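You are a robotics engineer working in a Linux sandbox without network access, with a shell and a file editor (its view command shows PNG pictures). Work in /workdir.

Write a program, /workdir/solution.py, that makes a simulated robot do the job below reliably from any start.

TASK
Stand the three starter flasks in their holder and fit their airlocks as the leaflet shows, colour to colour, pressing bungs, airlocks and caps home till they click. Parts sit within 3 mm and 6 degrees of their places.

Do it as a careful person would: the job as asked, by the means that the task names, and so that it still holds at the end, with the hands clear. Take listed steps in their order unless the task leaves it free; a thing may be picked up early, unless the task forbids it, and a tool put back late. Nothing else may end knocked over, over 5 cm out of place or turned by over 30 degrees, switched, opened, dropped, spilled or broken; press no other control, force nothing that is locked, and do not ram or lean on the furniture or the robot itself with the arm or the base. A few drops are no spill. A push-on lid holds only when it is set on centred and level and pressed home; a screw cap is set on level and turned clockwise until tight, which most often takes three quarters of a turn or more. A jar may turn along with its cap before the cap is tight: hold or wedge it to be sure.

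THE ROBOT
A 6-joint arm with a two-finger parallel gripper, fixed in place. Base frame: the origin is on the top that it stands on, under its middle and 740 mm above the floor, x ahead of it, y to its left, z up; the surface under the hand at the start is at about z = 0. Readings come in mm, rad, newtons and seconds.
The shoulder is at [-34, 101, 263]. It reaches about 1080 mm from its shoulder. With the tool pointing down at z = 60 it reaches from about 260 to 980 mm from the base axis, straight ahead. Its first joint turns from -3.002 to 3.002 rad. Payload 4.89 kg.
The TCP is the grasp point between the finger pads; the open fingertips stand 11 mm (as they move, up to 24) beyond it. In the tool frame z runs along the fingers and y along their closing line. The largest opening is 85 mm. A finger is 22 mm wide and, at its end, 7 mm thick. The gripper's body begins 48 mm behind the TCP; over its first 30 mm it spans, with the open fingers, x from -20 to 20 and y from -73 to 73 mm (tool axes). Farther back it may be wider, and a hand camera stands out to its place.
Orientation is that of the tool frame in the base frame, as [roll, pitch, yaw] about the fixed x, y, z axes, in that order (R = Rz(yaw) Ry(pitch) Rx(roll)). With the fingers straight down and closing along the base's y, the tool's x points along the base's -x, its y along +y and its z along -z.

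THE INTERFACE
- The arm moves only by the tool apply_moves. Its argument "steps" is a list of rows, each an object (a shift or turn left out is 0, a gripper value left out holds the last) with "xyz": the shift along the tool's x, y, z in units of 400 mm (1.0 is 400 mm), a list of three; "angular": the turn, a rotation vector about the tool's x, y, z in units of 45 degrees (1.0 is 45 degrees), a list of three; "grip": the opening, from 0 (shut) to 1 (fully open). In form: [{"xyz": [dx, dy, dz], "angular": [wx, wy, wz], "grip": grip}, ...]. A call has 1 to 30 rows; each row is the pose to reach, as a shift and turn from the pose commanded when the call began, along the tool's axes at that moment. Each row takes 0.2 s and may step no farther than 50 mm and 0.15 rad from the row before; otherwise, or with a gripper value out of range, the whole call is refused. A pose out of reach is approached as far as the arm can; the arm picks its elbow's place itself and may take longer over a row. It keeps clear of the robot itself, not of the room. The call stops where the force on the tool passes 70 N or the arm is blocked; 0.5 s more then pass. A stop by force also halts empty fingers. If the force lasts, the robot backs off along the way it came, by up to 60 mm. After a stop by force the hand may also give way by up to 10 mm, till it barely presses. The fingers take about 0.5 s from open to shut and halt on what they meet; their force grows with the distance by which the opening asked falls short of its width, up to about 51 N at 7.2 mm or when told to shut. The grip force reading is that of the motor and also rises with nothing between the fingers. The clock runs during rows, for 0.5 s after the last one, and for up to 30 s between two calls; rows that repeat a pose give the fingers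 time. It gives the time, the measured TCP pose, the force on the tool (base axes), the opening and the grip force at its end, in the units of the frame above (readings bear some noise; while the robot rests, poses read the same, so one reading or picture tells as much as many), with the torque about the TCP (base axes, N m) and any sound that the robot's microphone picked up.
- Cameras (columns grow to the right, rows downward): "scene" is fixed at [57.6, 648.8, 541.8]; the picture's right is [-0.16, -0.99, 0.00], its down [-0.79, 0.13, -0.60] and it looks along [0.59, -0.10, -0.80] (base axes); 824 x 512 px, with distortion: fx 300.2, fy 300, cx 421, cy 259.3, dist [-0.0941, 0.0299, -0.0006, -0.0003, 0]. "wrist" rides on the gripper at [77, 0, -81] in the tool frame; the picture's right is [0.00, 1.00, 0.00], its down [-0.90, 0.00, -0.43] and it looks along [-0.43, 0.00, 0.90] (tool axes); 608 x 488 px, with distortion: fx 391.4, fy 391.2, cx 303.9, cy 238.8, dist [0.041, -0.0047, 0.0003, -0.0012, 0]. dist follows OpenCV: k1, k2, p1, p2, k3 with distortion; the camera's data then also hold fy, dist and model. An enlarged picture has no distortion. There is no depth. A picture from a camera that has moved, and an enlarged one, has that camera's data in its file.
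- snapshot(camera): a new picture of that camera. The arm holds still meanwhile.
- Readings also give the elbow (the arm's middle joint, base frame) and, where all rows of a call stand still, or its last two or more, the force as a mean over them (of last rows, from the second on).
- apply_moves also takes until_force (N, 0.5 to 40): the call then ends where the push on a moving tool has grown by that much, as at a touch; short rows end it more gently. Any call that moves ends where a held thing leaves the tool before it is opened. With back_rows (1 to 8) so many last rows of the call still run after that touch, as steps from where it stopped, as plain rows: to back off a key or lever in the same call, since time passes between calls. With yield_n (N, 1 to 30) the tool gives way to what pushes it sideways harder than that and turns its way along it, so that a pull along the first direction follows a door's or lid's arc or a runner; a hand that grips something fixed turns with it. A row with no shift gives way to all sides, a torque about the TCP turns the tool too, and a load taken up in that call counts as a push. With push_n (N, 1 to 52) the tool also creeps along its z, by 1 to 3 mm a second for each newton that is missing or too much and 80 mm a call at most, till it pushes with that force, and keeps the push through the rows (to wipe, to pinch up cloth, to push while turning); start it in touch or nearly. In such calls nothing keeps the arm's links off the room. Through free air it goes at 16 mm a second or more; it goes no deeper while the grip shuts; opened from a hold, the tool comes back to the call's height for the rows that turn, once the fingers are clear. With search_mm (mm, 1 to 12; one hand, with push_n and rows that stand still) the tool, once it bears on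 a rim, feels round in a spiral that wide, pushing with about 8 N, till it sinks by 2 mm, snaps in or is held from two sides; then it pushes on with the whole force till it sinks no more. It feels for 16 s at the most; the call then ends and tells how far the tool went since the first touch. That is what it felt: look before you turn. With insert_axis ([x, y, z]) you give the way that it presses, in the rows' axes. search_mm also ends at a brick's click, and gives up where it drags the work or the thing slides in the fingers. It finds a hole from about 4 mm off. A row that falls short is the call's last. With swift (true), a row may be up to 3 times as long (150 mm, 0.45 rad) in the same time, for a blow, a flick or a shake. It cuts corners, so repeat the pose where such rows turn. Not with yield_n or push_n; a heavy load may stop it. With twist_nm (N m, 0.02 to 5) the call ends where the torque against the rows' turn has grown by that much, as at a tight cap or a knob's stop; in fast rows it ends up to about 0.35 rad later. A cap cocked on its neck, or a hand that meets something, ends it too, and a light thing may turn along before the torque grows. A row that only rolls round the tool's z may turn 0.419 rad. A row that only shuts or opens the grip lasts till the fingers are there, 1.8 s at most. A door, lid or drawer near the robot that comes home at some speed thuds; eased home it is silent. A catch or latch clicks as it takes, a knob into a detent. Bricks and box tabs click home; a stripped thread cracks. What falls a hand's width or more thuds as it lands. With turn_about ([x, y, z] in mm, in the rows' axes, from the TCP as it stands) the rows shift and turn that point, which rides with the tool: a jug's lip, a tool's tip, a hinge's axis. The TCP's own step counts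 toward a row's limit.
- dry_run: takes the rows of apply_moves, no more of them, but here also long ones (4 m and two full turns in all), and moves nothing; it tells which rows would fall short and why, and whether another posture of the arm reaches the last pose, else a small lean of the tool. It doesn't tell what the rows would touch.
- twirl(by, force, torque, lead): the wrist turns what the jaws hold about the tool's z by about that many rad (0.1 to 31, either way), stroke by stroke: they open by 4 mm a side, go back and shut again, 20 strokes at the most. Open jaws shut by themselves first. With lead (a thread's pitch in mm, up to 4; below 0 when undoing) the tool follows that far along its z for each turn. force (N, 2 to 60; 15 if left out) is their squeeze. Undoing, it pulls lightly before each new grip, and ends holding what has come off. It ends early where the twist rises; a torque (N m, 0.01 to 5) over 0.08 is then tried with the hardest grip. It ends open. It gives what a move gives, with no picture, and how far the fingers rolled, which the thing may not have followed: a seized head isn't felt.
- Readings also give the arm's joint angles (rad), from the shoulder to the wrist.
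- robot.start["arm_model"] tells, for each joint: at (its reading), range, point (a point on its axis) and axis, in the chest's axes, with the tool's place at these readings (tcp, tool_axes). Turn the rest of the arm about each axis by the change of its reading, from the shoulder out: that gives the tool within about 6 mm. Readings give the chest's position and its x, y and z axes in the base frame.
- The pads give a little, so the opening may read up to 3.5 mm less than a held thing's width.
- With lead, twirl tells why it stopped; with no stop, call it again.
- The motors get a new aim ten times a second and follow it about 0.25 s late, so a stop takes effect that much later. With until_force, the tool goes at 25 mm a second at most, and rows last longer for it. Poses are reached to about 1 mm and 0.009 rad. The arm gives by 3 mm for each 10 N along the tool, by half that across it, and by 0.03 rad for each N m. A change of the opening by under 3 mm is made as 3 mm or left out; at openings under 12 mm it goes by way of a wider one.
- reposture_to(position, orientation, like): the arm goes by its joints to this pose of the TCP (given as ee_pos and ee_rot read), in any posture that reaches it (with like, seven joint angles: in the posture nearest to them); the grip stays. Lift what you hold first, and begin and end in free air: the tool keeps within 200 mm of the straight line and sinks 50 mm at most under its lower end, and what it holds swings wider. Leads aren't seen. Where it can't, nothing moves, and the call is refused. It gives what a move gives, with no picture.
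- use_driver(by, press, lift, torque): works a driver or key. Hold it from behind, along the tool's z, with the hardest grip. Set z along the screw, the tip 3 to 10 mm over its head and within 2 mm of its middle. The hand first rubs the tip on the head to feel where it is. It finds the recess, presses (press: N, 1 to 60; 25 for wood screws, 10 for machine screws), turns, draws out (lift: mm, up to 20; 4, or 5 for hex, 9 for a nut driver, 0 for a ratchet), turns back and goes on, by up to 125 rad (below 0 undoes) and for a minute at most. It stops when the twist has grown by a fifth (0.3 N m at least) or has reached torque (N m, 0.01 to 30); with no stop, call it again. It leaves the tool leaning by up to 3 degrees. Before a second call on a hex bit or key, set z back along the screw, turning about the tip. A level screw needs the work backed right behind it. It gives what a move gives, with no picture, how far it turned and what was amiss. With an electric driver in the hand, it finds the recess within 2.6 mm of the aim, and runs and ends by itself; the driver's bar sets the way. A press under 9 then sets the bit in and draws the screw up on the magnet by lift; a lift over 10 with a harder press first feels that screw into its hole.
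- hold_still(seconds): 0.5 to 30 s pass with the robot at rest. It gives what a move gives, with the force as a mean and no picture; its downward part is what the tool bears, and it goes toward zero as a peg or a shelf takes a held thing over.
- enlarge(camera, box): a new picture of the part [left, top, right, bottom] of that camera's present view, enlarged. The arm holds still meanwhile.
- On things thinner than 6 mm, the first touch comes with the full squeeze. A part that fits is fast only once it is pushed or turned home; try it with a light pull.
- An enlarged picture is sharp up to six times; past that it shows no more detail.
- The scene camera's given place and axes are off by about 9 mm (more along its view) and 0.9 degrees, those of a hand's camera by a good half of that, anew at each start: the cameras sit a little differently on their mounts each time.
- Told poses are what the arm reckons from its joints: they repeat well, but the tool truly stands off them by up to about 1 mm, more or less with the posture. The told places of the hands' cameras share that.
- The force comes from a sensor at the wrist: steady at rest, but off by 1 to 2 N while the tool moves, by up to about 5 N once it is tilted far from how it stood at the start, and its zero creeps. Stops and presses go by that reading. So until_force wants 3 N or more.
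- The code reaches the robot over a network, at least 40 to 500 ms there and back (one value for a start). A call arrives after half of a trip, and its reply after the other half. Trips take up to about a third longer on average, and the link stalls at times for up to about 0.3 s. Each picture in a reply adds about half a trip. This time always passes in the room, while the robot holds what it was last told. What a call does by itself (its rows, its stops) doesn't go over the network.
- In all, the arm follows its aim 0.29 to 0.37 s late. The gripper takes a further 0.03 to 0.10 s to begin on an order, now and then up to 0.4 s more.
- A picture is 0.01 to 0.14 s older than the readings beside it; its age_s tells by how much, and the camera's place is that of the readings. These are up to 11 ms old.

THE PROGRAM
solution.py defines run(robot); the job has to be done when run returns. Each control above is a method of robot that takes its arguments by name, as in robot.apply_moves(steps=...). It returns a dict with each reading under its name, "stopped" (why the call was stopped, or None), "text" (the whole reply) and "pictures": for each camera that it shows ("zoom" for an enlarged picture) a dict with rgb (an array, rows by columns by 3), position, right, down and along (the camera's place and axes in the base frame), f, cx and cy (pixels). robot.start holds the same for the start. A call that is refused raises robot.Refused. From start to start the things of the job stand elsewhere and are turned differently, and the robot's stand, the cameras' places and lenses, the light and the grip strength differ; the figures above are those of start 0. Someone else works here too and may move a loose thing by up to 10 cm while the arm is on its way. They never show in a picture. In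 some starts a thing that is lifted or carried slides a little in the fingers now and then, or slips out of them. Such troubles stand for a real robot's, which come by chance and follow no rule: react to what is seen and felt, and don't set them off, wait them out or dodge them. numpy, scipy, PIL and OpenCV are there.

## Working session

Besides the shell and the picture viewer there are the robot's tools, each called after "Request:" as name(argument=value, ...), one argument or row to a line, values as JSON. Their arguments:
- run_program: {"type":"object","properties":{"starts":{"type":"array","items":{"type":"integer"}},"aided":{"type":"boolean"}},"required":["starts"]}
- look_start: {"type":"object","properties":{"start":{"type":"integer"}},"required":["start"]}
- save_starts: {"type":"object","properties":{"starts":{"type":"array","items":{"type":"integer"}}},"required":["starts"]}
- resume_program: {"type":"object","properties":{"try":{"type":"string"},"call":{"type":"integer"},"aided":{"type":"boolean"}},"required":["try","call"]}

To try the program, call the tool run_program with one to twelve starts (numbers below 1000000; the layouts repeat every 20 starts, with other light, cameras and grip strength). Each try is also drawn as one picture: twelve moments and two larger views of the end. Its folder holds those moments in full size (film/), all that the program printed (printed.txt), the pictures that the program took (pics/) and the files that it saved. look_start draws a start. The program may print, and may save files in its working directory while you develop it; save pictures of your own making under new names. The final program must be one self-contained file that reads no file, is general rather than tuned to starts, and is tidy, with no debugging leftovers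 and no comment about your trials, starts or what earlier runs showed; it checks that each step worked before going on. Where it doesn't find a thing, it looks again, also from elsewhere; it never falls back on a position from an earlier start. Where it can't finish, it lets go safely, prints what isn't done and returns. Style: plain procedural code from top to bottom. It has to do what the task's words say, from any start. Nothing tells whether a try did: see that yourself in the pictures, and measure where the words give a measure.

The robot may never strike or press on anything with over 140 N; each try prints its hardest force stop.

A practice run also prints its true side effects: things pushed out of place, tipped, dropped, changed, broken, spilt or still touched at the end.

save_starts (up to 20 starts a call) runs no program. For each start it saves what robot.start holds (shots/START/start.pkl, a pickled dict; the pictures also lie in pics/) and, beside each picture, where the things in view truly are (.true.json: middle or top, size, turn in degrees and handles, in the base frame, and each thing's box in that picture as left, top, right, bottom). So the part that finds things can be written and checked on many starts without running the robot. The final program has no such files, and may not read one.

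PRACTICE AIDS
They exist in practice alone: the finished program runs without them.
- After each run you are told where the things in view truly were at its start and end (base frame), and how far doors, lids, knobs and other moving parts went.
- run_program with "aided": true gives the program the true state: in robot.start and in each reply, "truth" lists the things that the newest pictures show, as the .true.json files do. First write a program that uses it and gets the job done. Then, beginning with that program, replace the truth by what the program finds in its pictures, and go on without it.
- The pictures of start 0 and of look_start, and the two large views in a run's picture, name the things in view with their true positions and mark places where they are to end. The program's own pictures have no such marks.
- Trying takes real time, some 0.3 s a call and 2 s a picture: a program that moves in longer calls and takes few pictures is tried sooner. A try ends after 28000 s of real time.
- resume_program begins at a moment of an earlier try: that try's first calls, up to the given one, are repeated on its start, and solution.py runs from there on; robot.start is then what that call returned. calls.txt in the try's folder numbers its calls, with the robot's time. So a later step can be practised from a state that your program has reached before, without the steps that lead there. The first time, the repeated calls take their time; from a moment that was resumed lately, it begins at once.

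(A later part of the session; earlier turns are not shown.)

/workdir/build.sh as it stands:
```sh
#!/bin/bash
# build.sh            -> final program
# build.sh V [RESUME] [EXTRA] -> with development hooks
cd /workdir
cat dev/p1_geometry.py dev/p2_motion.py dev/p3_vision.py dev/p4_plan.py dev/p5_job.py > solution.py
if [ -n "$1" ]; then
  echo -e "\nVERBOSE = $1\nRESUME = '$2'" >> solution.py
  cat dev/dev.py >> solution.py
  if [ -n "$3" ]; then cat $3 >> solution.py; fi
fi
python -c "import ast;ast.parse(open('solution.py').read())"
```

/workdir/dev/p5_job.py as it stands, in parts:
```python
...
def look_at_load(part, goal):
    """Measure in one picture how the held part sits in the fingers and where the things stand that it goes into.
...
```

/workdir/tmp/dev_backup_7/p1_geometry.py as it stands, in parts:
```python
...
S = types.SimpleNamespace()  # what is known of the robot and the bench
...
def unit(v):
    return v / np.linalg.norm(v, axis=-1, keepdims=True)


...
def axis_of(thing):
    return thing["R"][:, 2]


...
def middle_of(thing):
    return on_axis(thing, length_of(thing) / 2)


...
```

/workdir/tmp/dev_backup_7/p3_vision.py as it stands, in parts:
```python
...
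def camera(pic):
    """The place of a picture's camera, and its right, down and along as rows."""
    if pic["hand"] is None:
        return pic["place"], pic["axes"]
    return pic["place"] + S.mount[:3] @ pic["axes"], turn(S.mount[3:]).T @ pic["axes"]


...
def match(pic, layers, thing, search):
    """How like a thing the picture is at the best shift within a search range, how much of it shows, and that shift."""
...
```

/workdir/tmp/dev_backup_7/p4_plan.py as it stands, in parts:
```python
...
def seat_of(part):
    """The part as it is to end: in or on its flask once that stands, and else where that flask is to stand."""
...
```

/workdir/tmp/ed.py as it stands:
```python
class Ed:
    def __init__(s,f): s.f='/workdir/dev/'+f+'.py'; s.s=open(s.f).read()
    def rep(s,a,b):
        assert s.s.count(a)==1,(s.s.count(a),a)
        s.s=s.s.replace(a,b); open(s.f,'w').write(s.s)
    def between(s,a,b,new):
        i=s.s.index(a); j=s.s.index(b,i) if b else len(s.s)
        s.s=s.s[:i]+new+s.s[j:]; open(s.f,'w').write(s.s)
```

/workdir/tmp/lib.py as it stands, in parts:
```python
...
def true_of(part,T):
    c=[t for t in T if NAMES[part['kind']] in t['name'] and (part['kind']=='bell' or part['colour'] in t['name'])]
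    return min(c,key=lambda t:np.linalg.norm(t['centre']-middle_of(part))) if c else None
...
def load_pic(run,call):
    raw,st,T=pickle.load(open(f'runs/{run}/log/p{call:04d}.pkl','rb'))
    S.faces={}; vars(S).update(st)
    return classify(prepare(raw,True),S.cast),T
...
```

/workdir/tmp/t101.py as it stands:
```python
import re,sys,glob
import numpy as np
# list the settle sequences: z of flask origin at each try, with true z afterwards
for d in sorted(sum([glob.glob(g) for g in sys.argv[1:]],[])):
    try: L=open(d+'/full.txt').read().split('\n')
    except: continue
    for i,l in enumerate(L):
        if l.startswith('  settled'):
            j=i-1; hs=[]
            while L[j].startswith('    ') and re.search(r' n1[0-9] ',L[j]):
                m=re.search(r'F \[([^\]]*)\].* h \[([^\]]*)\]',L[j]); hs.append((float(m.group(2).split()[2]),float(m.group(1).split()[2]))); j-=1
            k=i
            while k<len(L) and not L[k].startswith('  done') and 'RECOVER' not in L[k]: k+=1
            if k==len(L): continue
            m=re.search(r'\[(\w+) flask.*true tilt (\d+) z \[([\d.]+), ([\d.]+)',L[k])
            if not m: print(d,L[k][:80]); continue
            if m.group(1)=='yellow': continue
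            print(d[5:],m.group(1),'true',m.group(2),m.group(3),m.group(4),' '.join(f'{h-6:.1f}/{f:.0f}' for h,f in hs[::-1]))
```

```bash
cd /workdir; python tmp/t99.py 'runs/088*' | tail -15; grep -h "done.*bell" runs/088_start1050/full.txt runs/088_start1059/full.txt; python tmp/t101.py 'runs/088*'
```

```text
  done NO CLICK [bell est [142.7 648.6 184.7] tilt 0.1 err [-0.3 -0.4 -0.3] true tilt 0 z [164.0, 206.0]]
  done NO CLICK [bell est [137.1 551.  187.2] tilt 4.5 err [-0.9 -0.   0.2] true tilt 4 z [165.0, 210.0]]
  done NO CLICK [bell est [145.3 432.9 185.1] tilt 0.2 err [ 0.3 -1.1  0.1] true tilt 0 z [164.0, 206.0]]
  done NO CLICK [bell est [191.9 648.6 184.7] tilt 0.1 err [ 0.9  0.6 -0.3] true tilt 0 z [164.0, 206.0]]
  done NO CLICK [bell est [187.1 551.7 186.2] tilt 4.6 err [-0.9 -1.3 -0.8] true tilt 4 z [165.0, 209.0]]
  done NO CLICK [bell est [191.1 432.1 183.7] tilt 0.1 err [ 0.1  0.1 -1.3] true tilt 0 z [164.0, 206.0]]
088_start1041 red true 0 6.0 146.0 6.0/15 0.1/5 -0.1/5
088_start1041 blue true 0 6.0 146.0 0.8/4 0.7/4
088_start1049 red true 0 6.0 146.0 -0.3/4 -0.3/4
088_start1049 blue true 0 6.0 146.0 0.6/7 0.7/6
088_start1050 blue true 0 6.0 146.0 -3.1/-4 -3.0/-4
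088_start1050 red true 0 6.0 146.0 0.3/9 0.4/8
088_start1051 blue true 0 6.0 146.0 2.0/8 2.3/8 -0.1/5 -0.2/6
088_start1051 red true 0 6.0 146.0 0.2/6 0.1/6
088_start1052 blue true 0 6.0 146.0 0.5/8 0.5/8
088_start1052 red true 0 6.0 146.0 1.5/13 1.6/14 1.6/13 1.3/13 1.3/20
088_start1053 blue true 0 6.0 146.0 2.4/14 -0.2/4 -0.2/5
088_start1053 red true 0 6.0 146.0 -0.9/3 -0.7/2
088_start1054 blue true 0 6.0 146.0 1.8/10 -0.6/4 -0.6/5
088_start1054 red true 0 6.0 146.0 0.4/6 0.5/9
088_start1055 blue true 0 6.0 146.0 0.2/5 0.0/5
088_start1055 red true 0 6.0 146.0 0.1/6 0.2/6
088_start1056 blue true 0 6.0 146.0 1.5/9 2.6/9 -0.2/3 0.1/4
088_start1056 red true 0 6.0 146.0 -0.4/6 -0.5/6
088_start1057 blue true 0 6.0 146.0 2.0/11 2.9/11 0.3/4 0.4/4
088_start1057 red true 0 6.0 146.0 -0.5/4 -0.5/6
088_start1058 blue true 0 6.0 146.0 -0.3/6 0.2/8 2.2/8 -0.5/4 -0.3/12
088_start1058 red true 0 6.0 146.0 0.3/6 0.3/4
088_start1059 blue true 0 6.0 146.0 0.2/5 2.6/10 0.2/6 0.3/6
088_start1059 red true 0 6.0 146.0 0.6/8 0.6/7Traceback (most recent call last):
  File "/workdir/tmp/t99.py", line 31, in <module>
    for nm,m in (('plumb',A[:,0]<8),('lean',A[:,0]>=8)):
                          ~^^^^^
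IndexError: too many indices for array: array is 1-dimensional, but 2 were indexed
```

```bash
cd /workdir; grep -n -A26 "== fit blue flask" runs/088_start1050/full.txt | cut -c1-230; sed -n 1,30p tmp/t99.py
```

```text
16:== fit blue flask blue call 20 t 28.5 cpu 39
17-  plan blue flask: lean -45 lowest 113 cost 12+9 open 53 away [ 6.5 49.1 49.5]
18-    21 t61.7 n20  p [140.6 232.3 186.2] off [ 0.1 -0.6 -0.2] F [-0.9  1.4  3.7] T [0.26, -0.11, 0.13] w 53.1  
19-  look 22: moved 0 [blue flask est [134.  178.3  70. ] tilt 0.0 err [-0.   1.3 -0. ] true tilt 0 z [0.0, 140.0]]
20-    23 t62.9 n2  p [137.1 207.6 161.7] off [-0.2 -0.6 -0.5] F [-0.9  1.2  3.8] T [0.3, -0.09, 0.13] w 53.1  
21-    24 t65.0 n2 {'until_force': 8} p [135.4 184.8 137.2] off [ 0.4 -0.3 -0.2] F [-1.   1.2  3.7] T [0.27, -0.11, 0.17] w 53.1  
22-    25 t66.6 n1  p [135.2 185.1 137.2] off [ 0.2  0.  -0.2] F [-0.9  1.2  4.2] T [0.34, -0.08, 0.13] w 36.0  
23-    26 t67.8 n3  p [136.2 217.1 169.8] off [-0.5 -0.5 -0.1] F [-1.   0.6  0.4] T [0.33, -0.13, 0.13] w 36.0 h [135.3 210.6  32.6]  
24-    27 t72.6 n19  p [148.5 646.8 188.8] off [-0.7 -0.3 -0.4] F [-3.4  0.2 -4.2] T [-0.02, -0.11, -0.04] w 36.0 h [142.3 648.1  51.6]  
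25-  load 28: shift [-6.5 -0.   8.3] turn [-0.  -0.9 -0.1] [blue flask est [142.9 648.2 110.9] tilt 1.1 err [  1.9  -0.8 -11.1] true tilt 0 z [51.0, 192.0]]
26-    29 t73.7 n1  p [150.3 646.3 199.2] off [-0.4 -0.5 -0.4] F [-3.4  0.5 -5. ] T [-0.02, -0.03, -0.02] w 36.0 h [142.5 648.9  51.6]  
27-  load 30: shift [-4.8  0.1  3.8] turn [ 0.  -0.1  0. ] [blue flask est [144.4 648.5 115.7] tilt 0.2 err [  2.4  -0.5 -16.3] true tilt 1 z [62.0, 203.0]]
28-    31 t74.9 n1  p [149.7 646.2 205.3] off [-0.4 -0.6 -0.4] F [-3.2  0.7 -4.9] T [-0.05, -0.02, 0.02] w 36.0 h [142.6 648.7  51.6]  
29-  load 32: shift [-0.1  0.1  0.1] turn [-0. -0. -0.] [blue flask est [143.9 648.4 121.7] tilt 0.2 err [  2.9  -0.6 -16.3] true tilt 1 z [68.0, 209.0]]
30-    33 t76.3 n2  p [148.6 646.7 180.9] off [-0.4 -0.8 -0.1] F [-3.2 -0.2 -4.2] T [0.02, -0.1, -0.08] w 36.0 h [140.2 648.3  27.1]  
31-    34 t77.5 n2 {'until_force': 8} p [150.3 647.5 170.7] off [-0.2 -0.1 -0.2] F [-3.6  0.3 -4.6] T [-0.01, -0.07, -0.04] w 36.0 h [142.2 650.3  16.9]  
32-    35 t78.3 n1  p [149.8 646.7 175.4] off [-0.6 -0.1 -0.7] F [-3.2  0.4 -4.7] T [-0.02, -0.06, -0.01] w 36.0 h [143.2 647.9  21.5]  
33-    36 t81.3 n12  p [149.3 646.  156.8] off [-0.8  0.2 -0.3] F [-3.1  0.4 -4.4] T [-0.02, -0.05, -0.06] w 36.0 h [143.5 649.3   2.9]  
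34-    37 t84.2 n11  p [149.9 646.1 156.9] off [-0.4 -0.4 -0.2] F [-3.3  0.5 -4.4] T [-0.06, -0.08, -0.02] w 36.0 h [142.9 648.6   3. ]  
35-  settled 37 height -2.97
36-    38 t85.0 n1  p [149.9 646.1 156.9] off [0. 0. 0.] F [-3.4  0.8 -4.6] T [-0.09, -0.08, 0.01] w 36.0 h [142.9 648.6   3. ]  
37-    39 t86.1 n1  p [149.8 646.1 156.9] off [-0.1  0.   0. ] F [-3.   0.8 -1.5] T [-0.07, -0.02, 0.02] w 53.1  
38-    40 t87.7 n5  p [198.6 632.4 205.7] off [-0.1 -0.6  0.4] F [-3.4  0.3 -2.1] T [0.0, -0.02, -0.05] w 53.1  
39-  done NO CLICK [blue flask est [143.5 648.1  76. ] tilt 0.3 err [ 0.5  0.1 -0. ] true tilt 0 z [6.0, 146.0]]
40-  plan red bung: lean -0 lowest 22 cost 0+0 open 56 away [ 0. -0. 70.]
41-  plan blue bung: lean 24 lowest 22 cost 6+3 open 56 away [-28.2   3.7  63.9]
42-  plan bell: lean -0 lowest 33 cost 0+0 open 39.5 away [ 0. -0. 70.]
exec(open('/workdir/tmp/t97.py').read().split("if __name__")[0])
reset()
rows=[]
for run in sorted(sum([glob.glob('runs/'+a) for a in sys.argv[1:]],[])):
    fs=sorted(glob.glob(run+'/log/p*.pkl'))
    if not fs: continue
    data=[pickle.load(open(f,'rb')) for f in fs[len(fs)//2:]]
    TE=data[-1][2]
    for c in COLOURS:
        for k,(raw,st,T) in enumerate(data):
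            b=[q for q in st['parts'] if q['kind']=='bell' and q['colour']==c]
            if b and b[0]['state']=='fitted': break
        else: continue
        R=np.array([raw['right'],raw['down'],raw['along']]).T@S.camera_axes
        def off(T):
            P={t['name'].split()[-1]:np.array(t['centre'],float) for t in T if t['name'].startswith(c) and t['centre'][2]>72}
            if 'airlock' not in P: return None
            fl=[q for q in st['parts'] if q['kind']=='flask' and q['colour']==c][0]
            ax=P['airlock']+8*axis_of(fl)
            B=[t for t in T if 'white airlock bell' in t['name'] and np.linalg.norm(t['centre']-P['airlock'])<20]
            return np.r_[((B[0]['centre']-ax)@R)[:2],B[0]['tilt']] if B else None
        o1,o2=off(T),off(TE)
        if o1 is None: continue
        if o2 is None: o2=o1*np.nan
        lean=np.degrees(angle_between(R[:,2],-UP))
        down=(axis_of([q for q in st['parts'] if q['kind']=='flask' and q['colour']==c][0])@R)[:2]
        rows.append((run[5:],c,lean,*o1,*o2,*down))
pickle.dump(rows,open('tmp/bells.pkl','wb'))
for c in COLOURS:
    A=np.array([r[2:] for r in rows if r[1]==c])
```

```bash
cd /workdir; cat tmp/t72.py; python tmp/t72.py 088_start1050 28 30; cat > tmp/t104.py <<'E'
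import re,sys,glob
import numpy as np
np.set_printoptions(precision=1,suppress=True)
for d in sorted(sum([glob.glob('runs/'+g) for g in sys.argv[1:]],[])):
    try: L=open(d+'/full.txt').read().split('\n')
    except: continue
    lean=None
    for l in L:
        m=re.match(r'  plan (.*): lean (-?\d+) lowest (\S+)',l)
        if m: lean=(m.group(2),m.group(3))
        m=re.match(r'  load (\d+): shift \[([^\]]*)\] turn \[([^\]]*)\] \[(.*?) est .*? tilt (\S+) err \[([^\]]*)\] true tilt (\d+)',l)
        if m:
            e=np.array(m.group(6).split(),float); s=np.array(m.group(2).split(),float)
            if np.linalg.norm(e)>3.5 or np.linalg.norm(s)>4: print(d[5:],m.group(1),m.group(4),lean,'shift',s,'turn',m.group(3),'err',e,'tilt',m.group(5),m.group(7))
E
python tmp/t104.py '07[34]*' '08[68]*'
```

```text
exec(open('/workdir/tmp/lib.py').read())
run=sys.argv[1]; ims=[]
for c in sys.argv[2:]:
    pic,T=load_pic(run,int(c)); im=overlay(pic); cv2.putText(im,c,(5,20),0,0.7,(255,255,255),2); ims.append(im)
mont(ims,2 if len(ims)<5 else 3)
073_start1019 209 red airlock ('105', '44') shift [-0.5 -0.  -0.9] turn 0.1 0.2 0.3 err [ 2.1 -1.4 -2.7] tilt 0.5 0
074_start1024 313 blue cap ('12', '1.5') shift [ 4.9 -0.1 -0.6] turn  0.  -0.1  0.  err [ 0.1  0.4 -0.2] tilt 0.7 1
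074_start1031 240 bell ('-0', '33') shift [ 1.3 -0.  -3.9] turn -0.   0.1 -0.  err [-0.2  0.1  0.6] tilt 4.3 4
074_start1035 97 blue bung ('-0', '22') shift [ 0.3  0.  -4.7] turn -0.  -0.1 -0.  err [-0.6  0.2  1.4] tilt 0.4 0
086_start1039 66 blue flask ('-30', '113') shift [ 1.1 -0.1 -0.7] turn -0.1  0.3 -0.  err [ 2.1 -0.8  2.9] tilt 0.3 2
086_start1043 41 blue flask ('-30', '113') shift [-0.2 -0.6  0.7] turn 0.1 0.1 0.1 err [ 0.8 -0.6  4.9] tilt 0.4 1
086_start1043 156 blue airlock ('-90', '52') shift [-1.   0.   1.2] turn 0.  0.4 0.3 err [ 2.   1.3 -2.7] tilt 0.7 0
086_start1045 144 blue airlock ('-90', '52') shift [0.  0.  0.5] turn  0.  -0.2  0.2 err [ 2.2  0.7 -2.9] tilt 0.7 0
086_start1045 166 yellow airlock ('-105', '44') shift [-0.2 -0.   0.2] turn -0.   0.1  0.1 err [ 1.2  0.2 -3.3] tilt 4.8 5
088_start1049 139 red airlock ('75', '52') shift [ 3.3  0.1 -6.1] turn -0.  -4.4  0.  err [-1.2  1.9 -1.1] tilt 4.2 4
088_start1050 28 blue flask ('-45', '113') shift [-6.5 -0.   8.3] turn -0.  -0.9 -0.1 err [  1.9  -0.8 -11.1] tilt 1.1 0
088_start1050 30 blue flask ('-45', '113') shift [-4.8  0.1  3.8] turn  0.  -0.1  0.  err [  2.4  -0.5 -16.3] tilt 0.2 1
088_start1050 32 blue flask ('-45', '113') shift [-0.1  0.1  0.1] turn -0. -0. -0. err [  2.9  -0.6 -16.3] tilt 0.2 1
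088_start1054 337 red cap ('12', '1.5') shift [ 2.7 -0.2 -8.1] turn -0.  -0.4 -0.  err [2.9 1.5 3.4] tilt 0.6 6
088_start1054 339 red cap ('12', '1.5') shift [ 0.2  0.  -0.4] turn -0.  -0.2 -0.  err [3.5 2.5 3.6] tilt 0.3 6
088_start1059 28 yellow airlock ('-90', '52') shift [-1.  -0.2 -0.6] turn 0. 0. 0. err [ -8.4 -27.1  30.6] tilt 89.9 50
088_start1059 206 red airlock ('105', '44') shift [-0. -0. -1.] turn 0.  0.1 0.2 err [ 2.1 -0.3 -2.9] tilt 0.5 1
```

View /workdir/tmp/a.png

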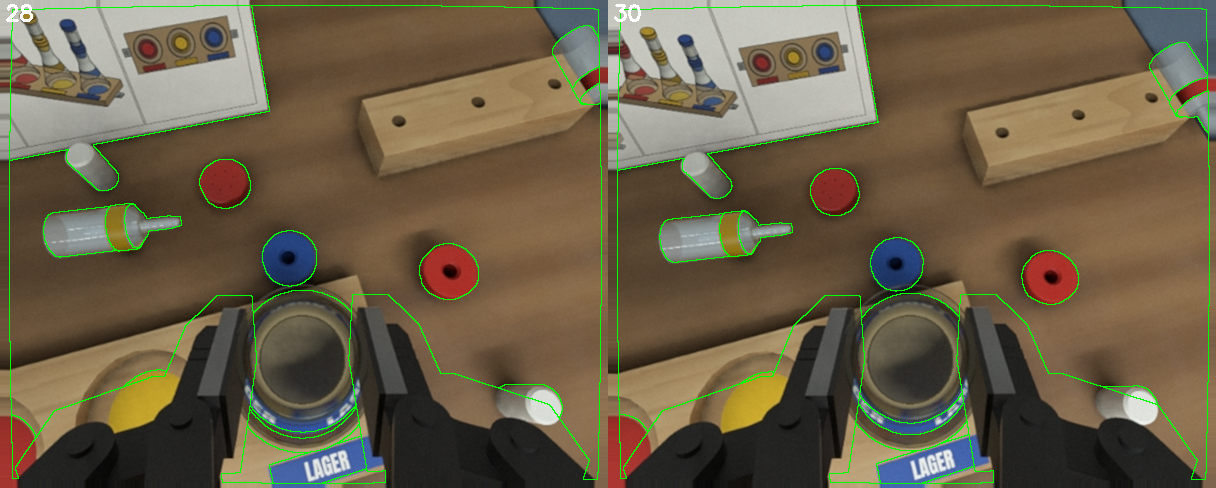

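```bash
cd /workdir; python tmp/t104.py '05[1-9]*' '06*' '07[0-2]*' '07[5-9]*' '08[0-5]*' | grep flask; echo; python tmp/t104.py '06*' '07[0-2]*' | grep -v flask | awk '{print}' | head -50
```

```text
055_start48 283 yellow flask ('-0', '113') shift [-0.8  0.1 -4.2] turn  0.13  0.28 -0.01 err [-0.2  0.1  0.4] tilt 3.9 4
055_start48 327 yellow flask ('-0', '113') shift [-2.3 -0.1 15.5] turn -0.12  2.81  0.02 err [-1.1  0.7  4.7] tilt 8.9 11
055_start48 338 yellow flask ('-0', '113') shift [3.9 2.  7.7] turn -0.74 -0.47  0.15 err [-5.1  1.3 10.2] tilt 1.7 6
055_start48 349 yellow flask ('-0', '113') shift [ 1.7  5.3 10.1] turn -1.75  0.52  0.36 err [-3.4  0.8  8.2] tilt 5.2 8
055_start48 360 yellow flask ('-0', '113') shift [ 2.3  5.  10.5] turn -1.55  0.03  0.36 err [-3.2  0.7  8.6] tilt 4.8 8
055_start48 371 yellow flask ('-0', '113') shift [5.  4.7 6.4] turn -1.26 -0.09  0.37 err [-4.6  1.1 10.9] tilt 4.4 8
055_start48 382 yellow flask ('-0', '113') shift [ 2.1  1.  -5.1] turn -0.19 10.91  0.11 err [-18.2  -1.5  24.4] tilt 15.0 10
055_start48 393 yellow flask ('-0', '113') shift [ 1.3  1.2 -4.3] turn -0.41  0.25  0.19 err [-7.6 -5.5 20.4] tilt 4.9 12
055_start48 404 yellow flask ('-0', '113') shift [-0.5 -0.3  0.9] turn  0.09 -0.02 -0.05 err [-3.2 -8.6 17.3] tilt 4.4 11
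055_start48 415 yellow flask ('-0', '113') shift [ 0.2  2.  -5. ] turn -0.75  0.14  0.38 err [-8.3 -5.1 22. ] tilt 3.7 11
055_start48 426 yellow flask ('-0', '113') shift [-1.4  0.8 -1.5] turn -0.32  0.02  0.15 err [-2.7 -8.6 20.1] tilt 4.1 9
061_start69 82 blue flask ('12', '33') shift [1.4 0.2 3.2] turn  -0.  -11.1   0.  err [ 5.4 14.  12.7] tilt 10.9 2
061_start69 84 blue flask ('12', '33') shift [ 0.  -0.1  0.1] turn  0.  0. -0. err [ 4.1 17.  10.2] tilt 0.2 9
061_start69 89 blue flask ('12', '33') shift [ 0.1 -0.  -0.2] turn  0.  0. -0. err [ 4.4 17.  10.3] tilt 0.5 10
061_start69 94 blue flask ('12', '33') shift [-0.  -0.  -0.3] turn  0.  0. -0. err [-1.7 17.5  9.9] tilt 0.7 10
062_start81 28 red flask ('-45', '113') shift [-3.3  0.6  5.4] turn -0.2 -0.8 -0.2 err [ 0.7 -2.3 -6.6] tilt 0.7 0
062_start81 30 red flask ('-45', '113') shift [0.5 0.1 0.2] turn  0.  -0.4  0.1 err [ 0.9 -1.9 -7.2] tilt 0.5 1

061_start69 264 bell ('-0', '33') shift [-2.2  0.1  4. ] turn  0.  -0.3  0.  err [ 0.2 -0.1 -0.6] tilt 4.7 5
061_start77 105 yellow bung ('-0', '22') shift [ 1.5 -0.1 -3.8] turn  0.1 -0.1  0.  err [-0.1 -0.1  1. ] tilt 5.0 5
062_start89 117 blue bung ('-0', '22') shift [ 0.5  0.1 -4.2] turn -0.1 -0.1  0.  err [-0.7 -0.5  1.5] tilt 0.1 0
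062_start93 139 blue airlock ('105', '58') shift [ 0.5 -0.  -0.8] turn -0.   0.5 -0.1 err [-0.4 -2.6 -2.8] tilt 0.6 0
062_start99 289 blue cap ('24', '1.5') shift [-2.6 -0.4  3.8] turn -0.   0.4  0.  err [-4.9 -1.2 -3.7] tilt 0.6 4
063_start107 117 red bung ('50', '22') shift [ 0.9  0.  -4.6] turn -0.  -4.3  0.  err [2.5 0.6 0.6] tilt 130.8 129
063_start108 76 bell ('50', '33') shift [-2.1  0.1  3.6] turn  0.   0.1 -0.1 err [-0.2  0.1 -1.8] tilt 135.1 135
063_start116 130 yellow bung ('24', '22') shift [-0.5 -0.3 -0. ] turn  0.2 -0.  -0.  err [ 213.2 -313.    88.5] tilt 89.9 0
068_start140 98 blue bung ('-0', '22') shift [ 0.9  0.  -6.1] turn  0. -0.  0. err [-1.2  0.8  1. ] tilt 0.2 0
068_start147 197 yellow airlock ('-105', '44') shift [ 0.8 -0.  -1.6] turn  0.1  0.3 -0.2 err [ 3.5 -0.2 -0.2] tilt 4.0 4
070_start156 171 yellow bung ('-180', '0') shift [ 5.6 -1.9 -5.9] turn  -0.2 -18.    0.2 err [ 5.2 -1.6  4.7] tilt 71.1 71
```

```bash
cd /workdir; grep -n -A32 "== fit red cap" runs/088_start1054/full.txt | cut -c1-250 | tail -36; python tmp/t72.py 088_start1054 337 339
```

```text
397:== fit red cap red call 328 t 562.2 cpu 88
398-  plan red cap: lean 12 lowest 1.5 cost 3+2 open 59 away [10.3 10.3 68.5]
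399-    330 t573.3 n41  p [121.7 796.6  94.6] off [ 0.2 -0.5  0.6] F [ 0.4 -0.6  0.4] T [0.08, 0.06, 0.0] w 59.2  
400-  look 331: moved 0 [red cap est [111.2 788.    6. ] tilt 0.0 err [0.2 1.  0. ] true tilt 0 z [0.0, 12.0]]
401-    332 t574.8 n2  p [116.3 792.1  58.6] off [ 0.3  0.1 -0.3] F [-0.3 -0.2  0.3] T [0.01, -0.03, 0.03] w 59.2  
402-    333 t577.0 n2 {'until_force': 8} p [110.3 786.4  26.4] off [ 0.2 -0.6  0.6] F [ 0.4 -0.3  0.6] T [0.02, 0.06, 0.02] w 59.2  
403-    334 t578.8 n1  p [110.6 787.   26.6] off [ 0.5 -0.   0.8] F [-0.4 -0.1  3.6] T [0.06, -0.02, 0.02] w 40.0  
404-    335 t580.1 n3  p [110.1 786.9  72.1] off [ 0.  -0.1  0.3] F [ 0.  -0.4 -0.4] T [0.02, 0.02, 0.02] w 40.0 h [110.9 787.8  45.5]  
405-    336 t583.6 n13  p [142.3 430.5 287.4] off [-0.6 -0.8 -0.2] F [ 0.  -0.2 -0.1] T [0.01, 0.02, 0.0] w 39.6 h [143.3 431.1 260.8]  
406-  load 337: shift [ 2.7 -0.2 -8.1] turn [-0.  -0.4 -0. ] [red cap est [146.9 434.5 274.4] tilt 0.6 err [2.9 1.5 3.4] true tilt 6 z [262.0, 281.0]] [red airlock est [144.2 433.2 177.1] tilt 0.1 err [1.2 1.2 0.1] true tilt 0 z [130.0, 224.0]]
407-    338 t585.3 n1  p [138.5 429.5 280.2] off [-0.9 -0.6 -0.1] F [ 0.  -0.5  0.4] T [0.06, 0.0, 0.01] w 39.6 h [143.3 432.5 261. ]  
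408-  load 339: shift [ 0.2  0.  -0.4] turn [-0.  -0.2 -0. ] [red cap est [143.5 433.5 267.6] tilt 0.3 err [3.5 2.5 3.6] true tilt 6 z [255.0, 273.0]] [red airlock est [144.  433.3 177.1] tilt 0.2 err [1.  1.3 0.1] true tilt 0 z [130.0, 224.0]]
409-    340 t587.0 n2  p [138.7 429.8 247.9] off [-0.9  0.   0. ] F [ 0.1 -0.5  0.3] T [0.06, 0.01, 0.03] w 39.6 h [143.9 433.  229. ]  
410-    341 t588.7 n4 {'until_force': 5} p [139.  430.2 247.5] off [0. 0. 0.] F [-0.2 -0.3  0.1] T [0.02, -0.01, 0.01] w 39.6 h [144.2 433.4 228.6]  stopped in row 3: the force on the tool changed by as much a
411-    342 t590.2 n4 {'until_force': 5} p [137.2 429.  246.4] off [0. 0. 0.] F [ 0.1 -0.6  0.1] T [0.07, 0.03, 0.01] w 39.6 h [142.3 432.2 227.5]  stopped in row 3: the force on the tool changed by as much a
412-    343 t591.8 n3 {'until_force': 5} p [138.2 430.8 245.8] off [0. 0. 0.] F [ 0.  -0.4  0.3] T [0.05, 0.0, 0.01] w 39.6 h [143.3 434.  226.9]  stopped in row 3: the force on the tool changed by as much a
413-    344 t593.4 n3 {'until_force': 5} p [139.1 429.1 245.9] off [0. 0. 0.] F [ 0.2 -0.4  0.9] T [0.07, 0.03, 0.01] w 39.6 h [144.3 432.3 227. ]  stopped in row 3: the force on the tool changed by as much a
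414-    345 t595.3 n3 {'until_force': 5} p [140.2 430.4 238.3] off [0. 0. 0.] F [0.7 0.2 2.2] T [0.01, -0.05, 0.03] w 39.6 h [145.2 433.6 219.4]  stopped in row 3: the force on the tool changed by as much a
415-    346 t596.2 n1  p [140.5 430.5 238.1] off [0.4 0.1 2.1] F [ 1.2 -0.7  5.4] T [0.06, -0.1, 0.01] w 39.6 h [145.5 433.7 219.2]  
416-    347 t597.2 n1  p [140.6 430.7 238. ] off [0.6 0.5 6. ] F [ 1.1 -1.9 16.4] T [0.03, -0.1, 0.01] w 39.6 h [145.7 433.9 219.1]  
417-    348 t598.2 n1  p [140.7 431.  237.7] off [0.7 1.2 8.5] F [ 0.3 -3.9 24.7] T [0.02, -0.07, 0.01] w 39.6 h [145.8 434.2 218.8]  
418-    349 t599.2 n1  p [140.9 430.4 236.7] off [ 1.1  1.4 10.1] F [ 0.9 -2.6 28.5] T [-0.08, -0.13, 0.0] w 39.6 h [146.  433.6 217.8] snap 
419-    350 t600.2 n1  p [140.5 430.3 236.9] off [-0.4 -0.1  0.2] F [1.8 0.2 4. ] T [0.08, -0.16, 0.02] w 39.6 h [145.6 433.5 218. ]  
420-    351 t601.7 n1  p [140.1 430.  236.7] off [-0.8 -0.4  0. ] F [ 0.1 -0.8  0.4] T [0.12, 0.01, 0.01] w 59.6  
421-    352 t603.5 n5  p [152.2 437.4 305.2] off [-1.  -0.1 -0. ] F [ 0.3 -0.7  0. ] T [0.07, 0.05, -0.01] w 59.6  
422-  done clicked [red cap est [143.6 432.6 221.2] tilt 0.3 err [0.6 0.6 0.2] true tilt 0 z [215.0, 227.0]]
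423-    354 t605.7 n5  p [216.5 471.3 466.6] off [-0.9  1.   0.4] F [ 0.2 -0.4  0.2] T [0.06, 0.03, 0.0] w 59.6  
424-END red tilt 0 [6.0, 146.0] centre in holder [-0.3  1.  76. ] est [ 0.5 -0.9 76.2]
425-END yellow tilt 4 [4.0, 153.0] centre in holder [ 3.7  2.2 78. ] est [ 4.5  0.4 78.2]
426-END blue tilt 0 [6.0, 146.0] centre in holder [ 0.7  2.4 76. ] est [ 1.  -0.2 76.1]
427-cpu 91
```

View /workdir/tmp/a.png

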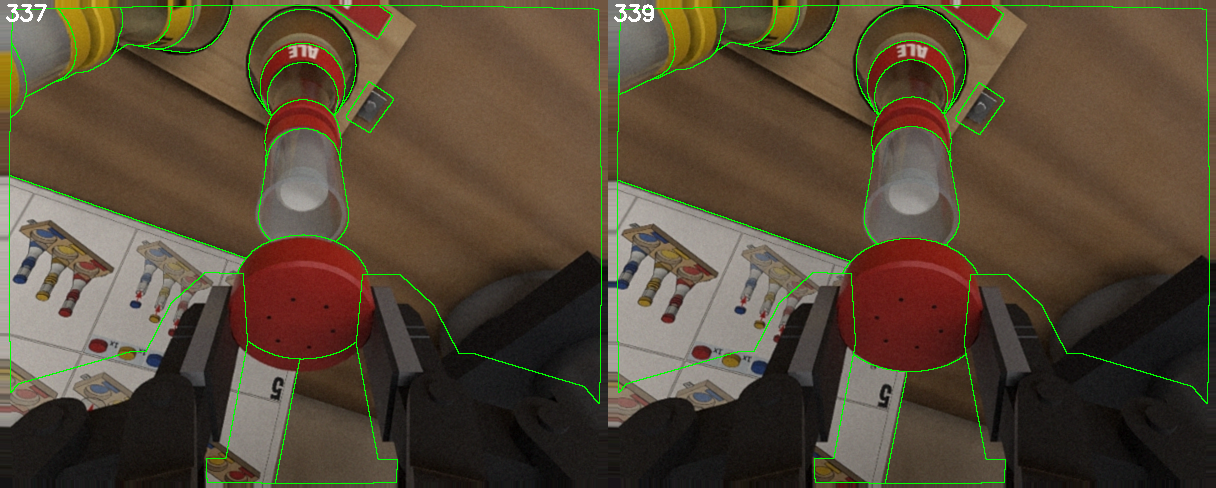

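```bash
cd /workdir; cat > tmp/e105.py <<'E'
import sys; sys.path.insert(0,'/workdir/tmp')
from ed import Ed
e=Ed('p5_job')
e.rep('''    swung = 0.95 if S.grasp["tries"] > 1 else 0.77
    fits = []
    for drop, swing, belief in ((0, 0, 1), (5, 0, 0.92), (10, 0, 0.92), (2, 0.14, swung), (2, -0.14, swung)):
''','''    down_the_neck = part["kind"] == "flask" and unit(camera(pics[0])[0] - grip) @ axis_of(part) > 0.9  # shows no height
    slid, swung = 0 if down_the_neck else 0.92, 0.95 if S.grasp["tries"] > 1 else 0.77
    fits = []
    for drop, swing, belief in ((0, 0, 1), (5, 0, slid), (10, 0, slid), (2, 0.14, swung), (2, -0.14, swung)):
''')
E
python tmp/e105.py; cat > tmp/t105.py <<'E'
exec(open('/workdir/tmp/lib.py').read())
import glob,re,copy
for d in sorted(sum([glob.glob('runs/'+g) for g in sys.argv[1:]],[])):
    L=open(d+'/full.txt').read().split('\n'); lean=None
    for l in L:
        m=re.match(r'  plan (.*): lean (-?\d+) lowest (\S+)',l)
        if m: lean=int(m.group(2))
        m=re.match(r'  load (\d+): .*? \[(\w+) flask est',l)
        if m and 'flask est' in l.split('] [')[1] and lean:
            pic,T=load_pic(d[5:],int(m.group(1)))
            take_picture=lambda: pic
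            part=S.held
            e0=middle_of(part)-true_of(part,T)['centre']
            look_at_load(part,seat_of(part))
            print(d[5:],m.group(1),part['colour'],lean,'before',e0,'after',middle_of(part)-true_of(part,T)['centre'])
E
python tmp/t105.py '07[34]*' '08[68]*'
```

```text
073_start1000 74 yellow -30 before [ 0.25  0.15 -0.21] after [0.74 0.28 0.92]
073_start1007 46 yellow -15 before [ 0.7  -0.48  0.23] after [ 0.   -0.16  1.21]
073_start1012 28 blue -15 before [ 0.49 -0.16 -0.16] after [ 0.39 -0.2  -0.19]
073_start1012 66 red 15 before [-0.52 -1.12 -0.01] after [-0.52 -0.75  0.74]
073_start1013 28 blue 15 before [ 0.35  0.14 -0.63] after [ 0.34  0.55 -0.05]
073_start1013 63 yellow -90 before [ 3.89 -1.64  1.2 ] after [ 2.31 -0.41 -0.38]
073_start1014 41 blue 30 before [-0.55  0.66 -0.13] after [-0.14  0.42 -0.15]
073_start1015 42 blue -15 before [ 3.19 -0.53 -0.64] after [ 0.67 -0.12 -1.25]
073_start1017 28 blue -30 before [ 1.31 -0.8   0.05] after [ 1.09 -0.79  0.45]
073_start1017 47 yellow 15 before [-0.96 -0.42 -0.42] after [ 0.12 -0.12  0.1 ]
073_start1018 40 blue -30 before [ 1.32 -0.6  -0.12] after [ 1.03 -1.19  0.29]
073_start1019 65 blue -30 before [ 1.44 -0.58 -0.45] after [ 1.61 -0.11  0.18]
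073_start1021 28 red -45 before [-1.87 -2.75 -0.33] after [-0.87 -1.54 -0.58]
073_start1021 45 yellow 15 before [0.36 0.23 0.12] after [0.15 0.03 0.99]
073_start1023 41 blue 30 before [-1.86  0.78 -0.46] after [-0.26  0.15 -0.52]
074_start1024 42 red 30 before [-0.75  0.54 -0.69] after [-0.61  0.45 -0.43]
074_start1024 79 blue 15 before [-0.04  0.36  0.01] after [0.17 0.72 0.35]
074_start1025 45 yellow -15 before [-0.14 -1.46 -0.21] after [-0.38 -1.15  0.57]
074_start1026 71 yellow -15 before [-0.08 -0.88  0.25] after [-0.7  -0.44  1.01]
074_start1027 46 yellow 15 before [-0.24 -0.27 -0.3 ] after [0.2  0.14 0.3 ]
074_start1028 28 blue -15 before [-1.03  0.3   0.16] after [-1.31  0.14  0.51]
074_start1029 29 red -15 before [-2.55 -1.36  4.06] after [-0.8  -0.64  2.37]
074_start1029 49 yellow 30 before [0.24 0.04 0.24] after [-0.13  0.09  0.89]
074_start1029 69 blue 45 before [-0.94 -3.35 -0.21] after [-0.8  -1.05 -0.25]
074_start1030 28 blue -30 before [ 1.3  -0.02 -0.13] after [ 1.21 -0.51 -0.9 ]
074_start1030 48 yellow 15 before [ 0.12  0.6  -0.83] after [0.54 0.5  0.07]
074_start1031 66 blue 15 before [-0.93  0.25  0.28] after [-0.56 -0.34  0.73]
074_start1031 83 yellow 15 before [-0.48 -0.98  0.13] after [ 0.04 -1.18  1.37]
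074_start1032 28 blue -15 before [ 0.29  0.07 -0.71] after [ 0.2   0.37 -0.55]
074_start1032 65 red 15 before [-0.7  -0.86  0.49] after [-0.63 -0.76  0.7 ]
074_start1033 28 blue 15 before [-0.28 -1.58 -0.81] after [ 0.24 -0.48 -0.63]
074_start1033 48 yellow 30 before [-0.36 -2.19 -1.12] after [ 0.03 -1.35 -0.1 ]
074_start1034 41 blue 30 before [-0.16  0.73  0.14] after [-0.46  0.44  0.44]
074_start1035 42 blue 15 before [-0.31  1.02  0.63] after [0.22 0.71 0.57]
086_start1036 39 blue -15 before [ 1.14 -0.97  0.29] after [ 0.64 -0.66  0.18]
086_start1037 28 blue -30 before [ 1.48 -0.01  0.05] after [ 1.37 -0.32 -0.2 ]
086_start1037 47 yellow 15 before [-0.45 -0.09 -0.37] after [-0.95 -0.18  0.83]
086_start1038 28 blue 45 before [-2.3   0.48 -1.41] after [-1.15 -0.15 -1.1 ]
086_start1038 79 red 45 before [ 2.46 -0.53  3.12] after [ 1.49 -0.26  0.95]
086_start1039 66 blue -30 before [ 2.87 -1.18  1.75] after [ 2.07 -0.81  2.93]
086_start1039 106 red 15 before [0.49 0.19 0.19] after [0.15 0.34 0.47]
086_start1040 61 yellow 30 before [ 0.07  0.89 -0.31] after [0.35 0.77 0.49]
086_start1041 28 red 45 before [-0.74 -1.92 -0.5 ] after [-0.1  -0.53 -0.53]
086_start1041 47 yellow -15 before [-0.95  1.66  0.54] after [-0.01  0.42  1.6 ]
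086_start1043 41 blue -30 before [ 1.25 -0.    5.61] after [ 0.77 -0.63  4.92]
086_start1044 41 red -30 before [-1.87 -1.74 -0.59] after [-1.13 -0.96  0.46]
086_start1044 80 blue 15 before [-0.03 -1.18 -0.26] after [ 0.15 -0.94  1.48]
086_start1045 48 yellow -15 before [1.69 0.22 0.12] after [1.11 0.59 1.09]
086_start1046 62 yellow 15 before [-0.5   0.69 -0.24] after [-0.75  0.61  0.83]
086_start1046 82 red 15 before [ 0.88  0.42 -0.09] after [0.06 0.64 0.6 ]
086_start1047 50 yellow -15 before [ 0.85 -0.61  0.19] after [ 0.36 -0.22  1.16]
086_start1048 28 blue -15 before [0.63 0.52 0.23] after [ 0.59  0.56 -0.07]
088_start1041 28 red 45 before [-0.41 -2.07 -0.65] after [ 0.18 -0.5  -0.72]
088_start1041 47 yellow -15 before [-1.03  1.44 -0.47] after [-0.07  0.41  0.62]
088_start1049 29 red -15 before [-0.42 -0.17 -0.63] after [-0.37 -0.43 -0.49]
088_start1049 46 yellow 30 before [ 0.77  1.63 -0.06] after [0.26 0.76 1.01]
088_start1049 66 blue 45 before [ 0.16 -2.16 -0.21] after [-0.3  -0.95  0.19]
088_start1050 28 blue -45 before [ 2.21 -0.86 -0.64] after [ 0.79 -0.39 -1.02]
088_start1050 30 blue -45 before [  1.77  -0.39 -10.22] after [  1.89  -0.33 -10.69]
088_start1050 32 blue -45 before [  2.89  -0.65 -16.13] after [  2.93  -0.59 -16.33]
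088_start1050 49 yellow 15 before [-1.31  0.89 -0.33] after [-1.21  0.88  1.21]
088_start1051 66 blue -15 before [ 0.47 -0.06  0.14] after [-0.05  0.3  -0.19]
088_start1051 85 yellow -15 before [ 1.   -0.56 -0.13] after [0.56 0.03 1.37]
088_start1052 28 blue -15 before [ 1.09 -1.24  0.31] after [ 0.59 -1.02  1.07]
088_start1052 66 red 15 before [ 1.87 -1.28 -0.18] after [ 1.61 -0.82  1.11]
088_start1053 29 blue 15 before [ 0.96  1.85 -0.19] after [ 0.41  0.84 -0.46]
088_start1053 47 yellow -30 before [0.08 0.19 0.46] after [0.07 0.4  0.32]
088_start1054 55 blue -30 before [ 2.45 -0.07  0.53] after [ 1.99 -0.3  -0.03]
088_start1055 42 blue 30 before [-1.66 -0.05 -0.3 ] after [-1.15 -0.14 -0.11]
088_start1057 28 blue -30 before [ 1.56 -0.19 -0.63] after [ 1.18 -0.38 -0.17]
088_start1057 47 yellow 15 before [-0.01 -0.25 -0.6 ] after [ 0.17 -0.28  0.01]
088_start1058 40 blue -45 before [-2.51 -0.15 -0.94] after [-1.4 -1.2 -1.2]
088_start1059 56 blue -30 before [ 0.6  -0.46 -0.05] after [ 0.57 -0.21  0.27]
088_start1059 95 red 15 before [-0.67  0.74 -0.82] after [-0.26  0.52 -0.45]
```

```bash
cd /workdir; rm -rf tmp/dev_backup_8; cp -r dev tmp/dev_backup_8; ./build.sh 0; sed -n 1,200p dev/p1_geometry.py
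```

```text
"""Stand three flasks in their holder, then fit bungs, airlocks, bells and caps, colour to colour.

Lengths are in mm, angles in rad, forces in N. A thing is a dict with its kind, its colour and its
pose: "o" is the middle of its lower end and "R" its axes, of which z runs up through it.
"""
import types

import cv2
import numpy as np
from scipy.sparse.csgraph import dijkstra
from scipy.spatial.transform import Rotation

S = types.SimpleNamespace()  # what is known of the robot and the bench
UP = np.array([0.0, 0.0, 1.0])
COLOURS = ("red", "yellow", "blue")


class Trouble(Exception):
    """A step did not work."""


# ---------------------------------------------------------------- shapes of the things

# Each part is a stack of cones: (lower height, its radius, upper height, its radius, how it looks).
CONES = {
    "flask": [(0, 36, 10, 42.5, "glass"), (10, 42.5, 59.5, 29.45, "glass"), (59.5, 29.45, 81.6, 22.95, "colour"),
              (81.6, 22.95, 103, 17, "glass"), (103, 17, 140, 18.5, "glass")],
    "bung": [(0, 12.3, 6.8, 14.55, "colour"), (6.8, 14.55, 21, 14.55, "colour"), (21, 19.5, 31, 19.5, "colour"),
             (31, 19.5, 32, 18.5, "colour")],
    "airlock": [(0, 3.45, 8, 4.65, "grey"), (8, 4.65, 28, 4.65, "grey"), (28, 9.6, 35, 17, "grey"),
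                (35, 17.65, 48.8, 17.65, "colour"), (48.8, 17.05, 94, 17.05, "grey")],
    "bell": [(0, 11, 40, 11, "grey"), (40, 11, 42, 9, "grey")],
    "cap": [(0, 20.2, 11, 20.2, "colour"), (11, 20.2, 12, 19.2, "colour")],
}
# The outline that the hand keeps clear of: (heights, radii).
OUTLINE = {
    "flask": ((0, 8, 14, 103, 140), (36, 42.5, 42.5, 19, 19)),
    "bung": ((0, 18, 32), (14, 19.5, 19.5)),
    "airlock": ((0, 25, 33, 94), (4.5, 5, 17, 17)),
    "bell": ((0, 42), (11, 11)),
    "cap": ((0, 12), (20.2, 20.2)),
}
# A part on its side: (the rise of its axis, the height of its lower end's middle).
LYING = {"flask": (-0.18, 43.6), "bung": (0.33, 11.3), "airlock": (0, 17), "bell": (0, 11), "cap": (0, 20.2)}
PITCH, POCKET_FLOOR, HOLDER_TOP = 108.0, 6.0, 22.0
STAND_SIZE = np.array([184.0, 56.0, 36.0])
LEAFLET_WIDTH, LEAFLET_LENGTH, LEAFLET_LEAN = 420.0, 297.0, 0.47
# The holder's x runs from red to blue and its y toward the wall. The arm stays short of the wall
# and above the gear that stands at both ends of the bench: boxes as (low corner, high corner).
WALL = 440.0
BENCH_GEAR = [((470, -30, 0), (640, 160, 106)), ((640, -20, 0), (1300, 440, 275)),
              ((-1100, -360, 0), (-600, 0, 250))]
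UNSEEN = [((-420, -350, 0), (640, 440, 150)), ((-340, 240, 0), (300, 440, 275))]  # until it has been looked at
WORK_AREA = ((-470.0, -345.0), (530.0, 430.0))


def unit(v):
    return v / np.linalg.norm(v, axis=-1, keepdims=True)


def turn(rotation_vector):
    return Rotation.from_rotvec(rotation_vector).as_matrix()


def turn_vector(R):
    return Rotation.from_matrix(R).as_rotvec()


def angle_between(a, b):
    return np.arccos(np.clip(np.sum(unit(a) * unit(b), -1), -1, 1))


def align(a, b):
    """The smallest turn that takes direction a to direction b."""
    normal = np.cross(a, b)
    if np.linalg.norm(normal) < 1e-9:
        normal = np.cross(a, [0.6, 0.48, 0.64])
    return turn(unit(normal) * angle_between(a, b))


def level(yaw):
    return np.array([np.cos(yaw), np.sin(yaw), 0.0])


def lying_axis(kind, heading):
    return np.cos(LYING[kind][0]) * heading + np.sin(LYING[kind][0]) * UP


def new_thing(kind, colour, o, R):
    return {"kind": kind, "colour": colour, "o": np.array(o, float), "R": R, "state": "loose"}


def known_things():
    """All things whose place is known, but for the bells that are inside their airlocks."""
    return [S.holder] + S.fixtures + [part for part in S.parts if part["state"] != "lost"
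                                      and (part["kind"], part["state"]) != ("bell", "fitted")]


def name_of(thing):
    return "bell" if thing["kind"] == "bell" else f"{thing['colour']} {thing['kind']}"


def axis_of(thing):
    return thing["R"][:, 2]


def is_upright(thing):
    return bool(axis_of(thing)[2] > 0.95)


def yaw_of(thing):
    return np.arctan2(thing["R"][1, 0], thing["R"][0, 0])


def length_of(thing):
    return OUTLINE[thing["kind"]][0][-1]


def on_axis(thing, height):
    return thing["o"] + height * axis_of(thing)


def middle_of(thing):
    return on_axis(thing, length_of(thing) / 2)


def turned_round(thing):
    """The same thing with its ends exchanged."""
    return dict(thing, o=on_axis(thing, length_of(thing)), R=thing["R"] * (1, -1, -1))


def to_world(thing, points):
    return thing["o"] + np.asarray(points, float) @ thing["R"].T


def to_local(thing, points):
    return (points - thing["o"]) @ thing["R"]


def circle(radius, height, count):
    a = np.arange(count) * 2 * np.pi / count
    return np.stack([radius * np.cos(a), radius * np.sin(a), np.full(count, float(height))], 1)


def pocket_x(colour):
    return (COLOURS.index(colour) - 1) * PITCH


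def box_distance(points, low, high):
    d = np.maximum(np.asarray(low) - points, points - np.asarray(high))
    return np.linalg.norm(np.maximum(d, 0), axis=-1) + np.minimum(d.max(-1), 0)


def distance_to(thing, points):
    """About how far the points lie outside a thing."""
    p = to_local(thing, points)
    if thing["kind"] == "holder":
        block = box_distance(p, (-163, -69, -20), (163, 55, HOLDER_TOP))
        brackets = box_distance(p, (-185, -20, -20), (185, 20, 12))
        across = np.hypot(p[..., 0] - PITCH * np.clip(np.round(p[..., 0] / PITCH), -1, 1), p[..., 1])
        return np.maximum(np.minimum(block, brackets), np.minimum(41 - across, p[..., 2] - POCKET_FLOOR))
    if thing["kind"] == "stand":
        return box_distance(p, STAND_SIZE * (-0.5, -0.5, -1), STAND_SIZE * (0.5, 0.5, 1))
    if thing["kind"] == "leaflet":
        block = box_distance(p, (-LEAFLET_WIDTH / 2 - 4, -6, -20), (LEAFLET_WIDTH / 2 + 4, 200, 270))
        return np.maximum(block, p[..., 2] * np.sin(LEAFLET_LEAN) - p[..., 1] * np.cos(LEAFLET_LEAN) - 6)
    heights, radii = OUTLINE[thing["kind"]]
    out = np.hypot(p[..., 0], p[..., 1]) - np.interp(p[..., 2], heights, radii)
    beyond = np.maximum(-p[..., 2], p[..., 2] - heights[-1])
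    return np.hypot(np.maximum(out, 0), np.maximum(beyond, 0)) + np.minimum(np.maximum(out, beyond), 0)


def is_on_bench(place, rolled):
    """Whether a part can be at a place: over the table, farther along its front if it has rolled, and not in the
    robot's foot, the gear or the leaflet's pictures."""
    bench = to_local(S.holder, place)
    more = np.array([130.0 * (rolled and bench[1] < 0), 0])
    return (np.all(bench[:2] > WORK_AREA[0] - more) and np.all(bench[:2] < WORK_AREA[1] + more)
            and np.linalg.norm(place[:2]) > 135 and all(box_distance(bench, *box) > 0 for box in BENCH_GEAR)
            and all(distance_to(thing, place) > -10 for thing in S.fixtures if thing["kind"] == "leaflet"))


def skin(thing):
    """Points on a part's surface, in its own axes."""
    heights, radii = OUTLINE[thing["kind"]]
    levels = np.union1d(heights, np.arange(0, heights[-1], 24))
    return np.vstack([circle(np.interp(h, heights, radii), h, 12) for h in levels])


# ---------------------------------------------------------------- the arm

SHOULDER = np.array([60.0, 0.0, 263.0])
UPPER_ARM, FOREARM, SIDE_OFFSET, WRIST_OFFSET, TOOL_LENGTH = 425.0, 392.0, 134.0, 100.0, 242.0
PLATE = ((-135, -215, 67), (152, 132, 102))  # overhangs the robot's foot
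JOINT_LOW = np.array([-2.9, -1.6, 0.16, -1.1, 0.35, -2.98])
JOINT_HIGH = np.array([2.9, 1.9, 2.73, 4.7, 2.79, 2.98])
# Balls that cover the links: (along the upper arm, along the forearm, sideways, along the wrist, radius).
ARM_BALLS = np.array(
    [(x, 0, 138, 0, 56) for x in range(85, 426, 68)]
    + [(425, 0, n, 0, 58) for n in (50, 95)]
```

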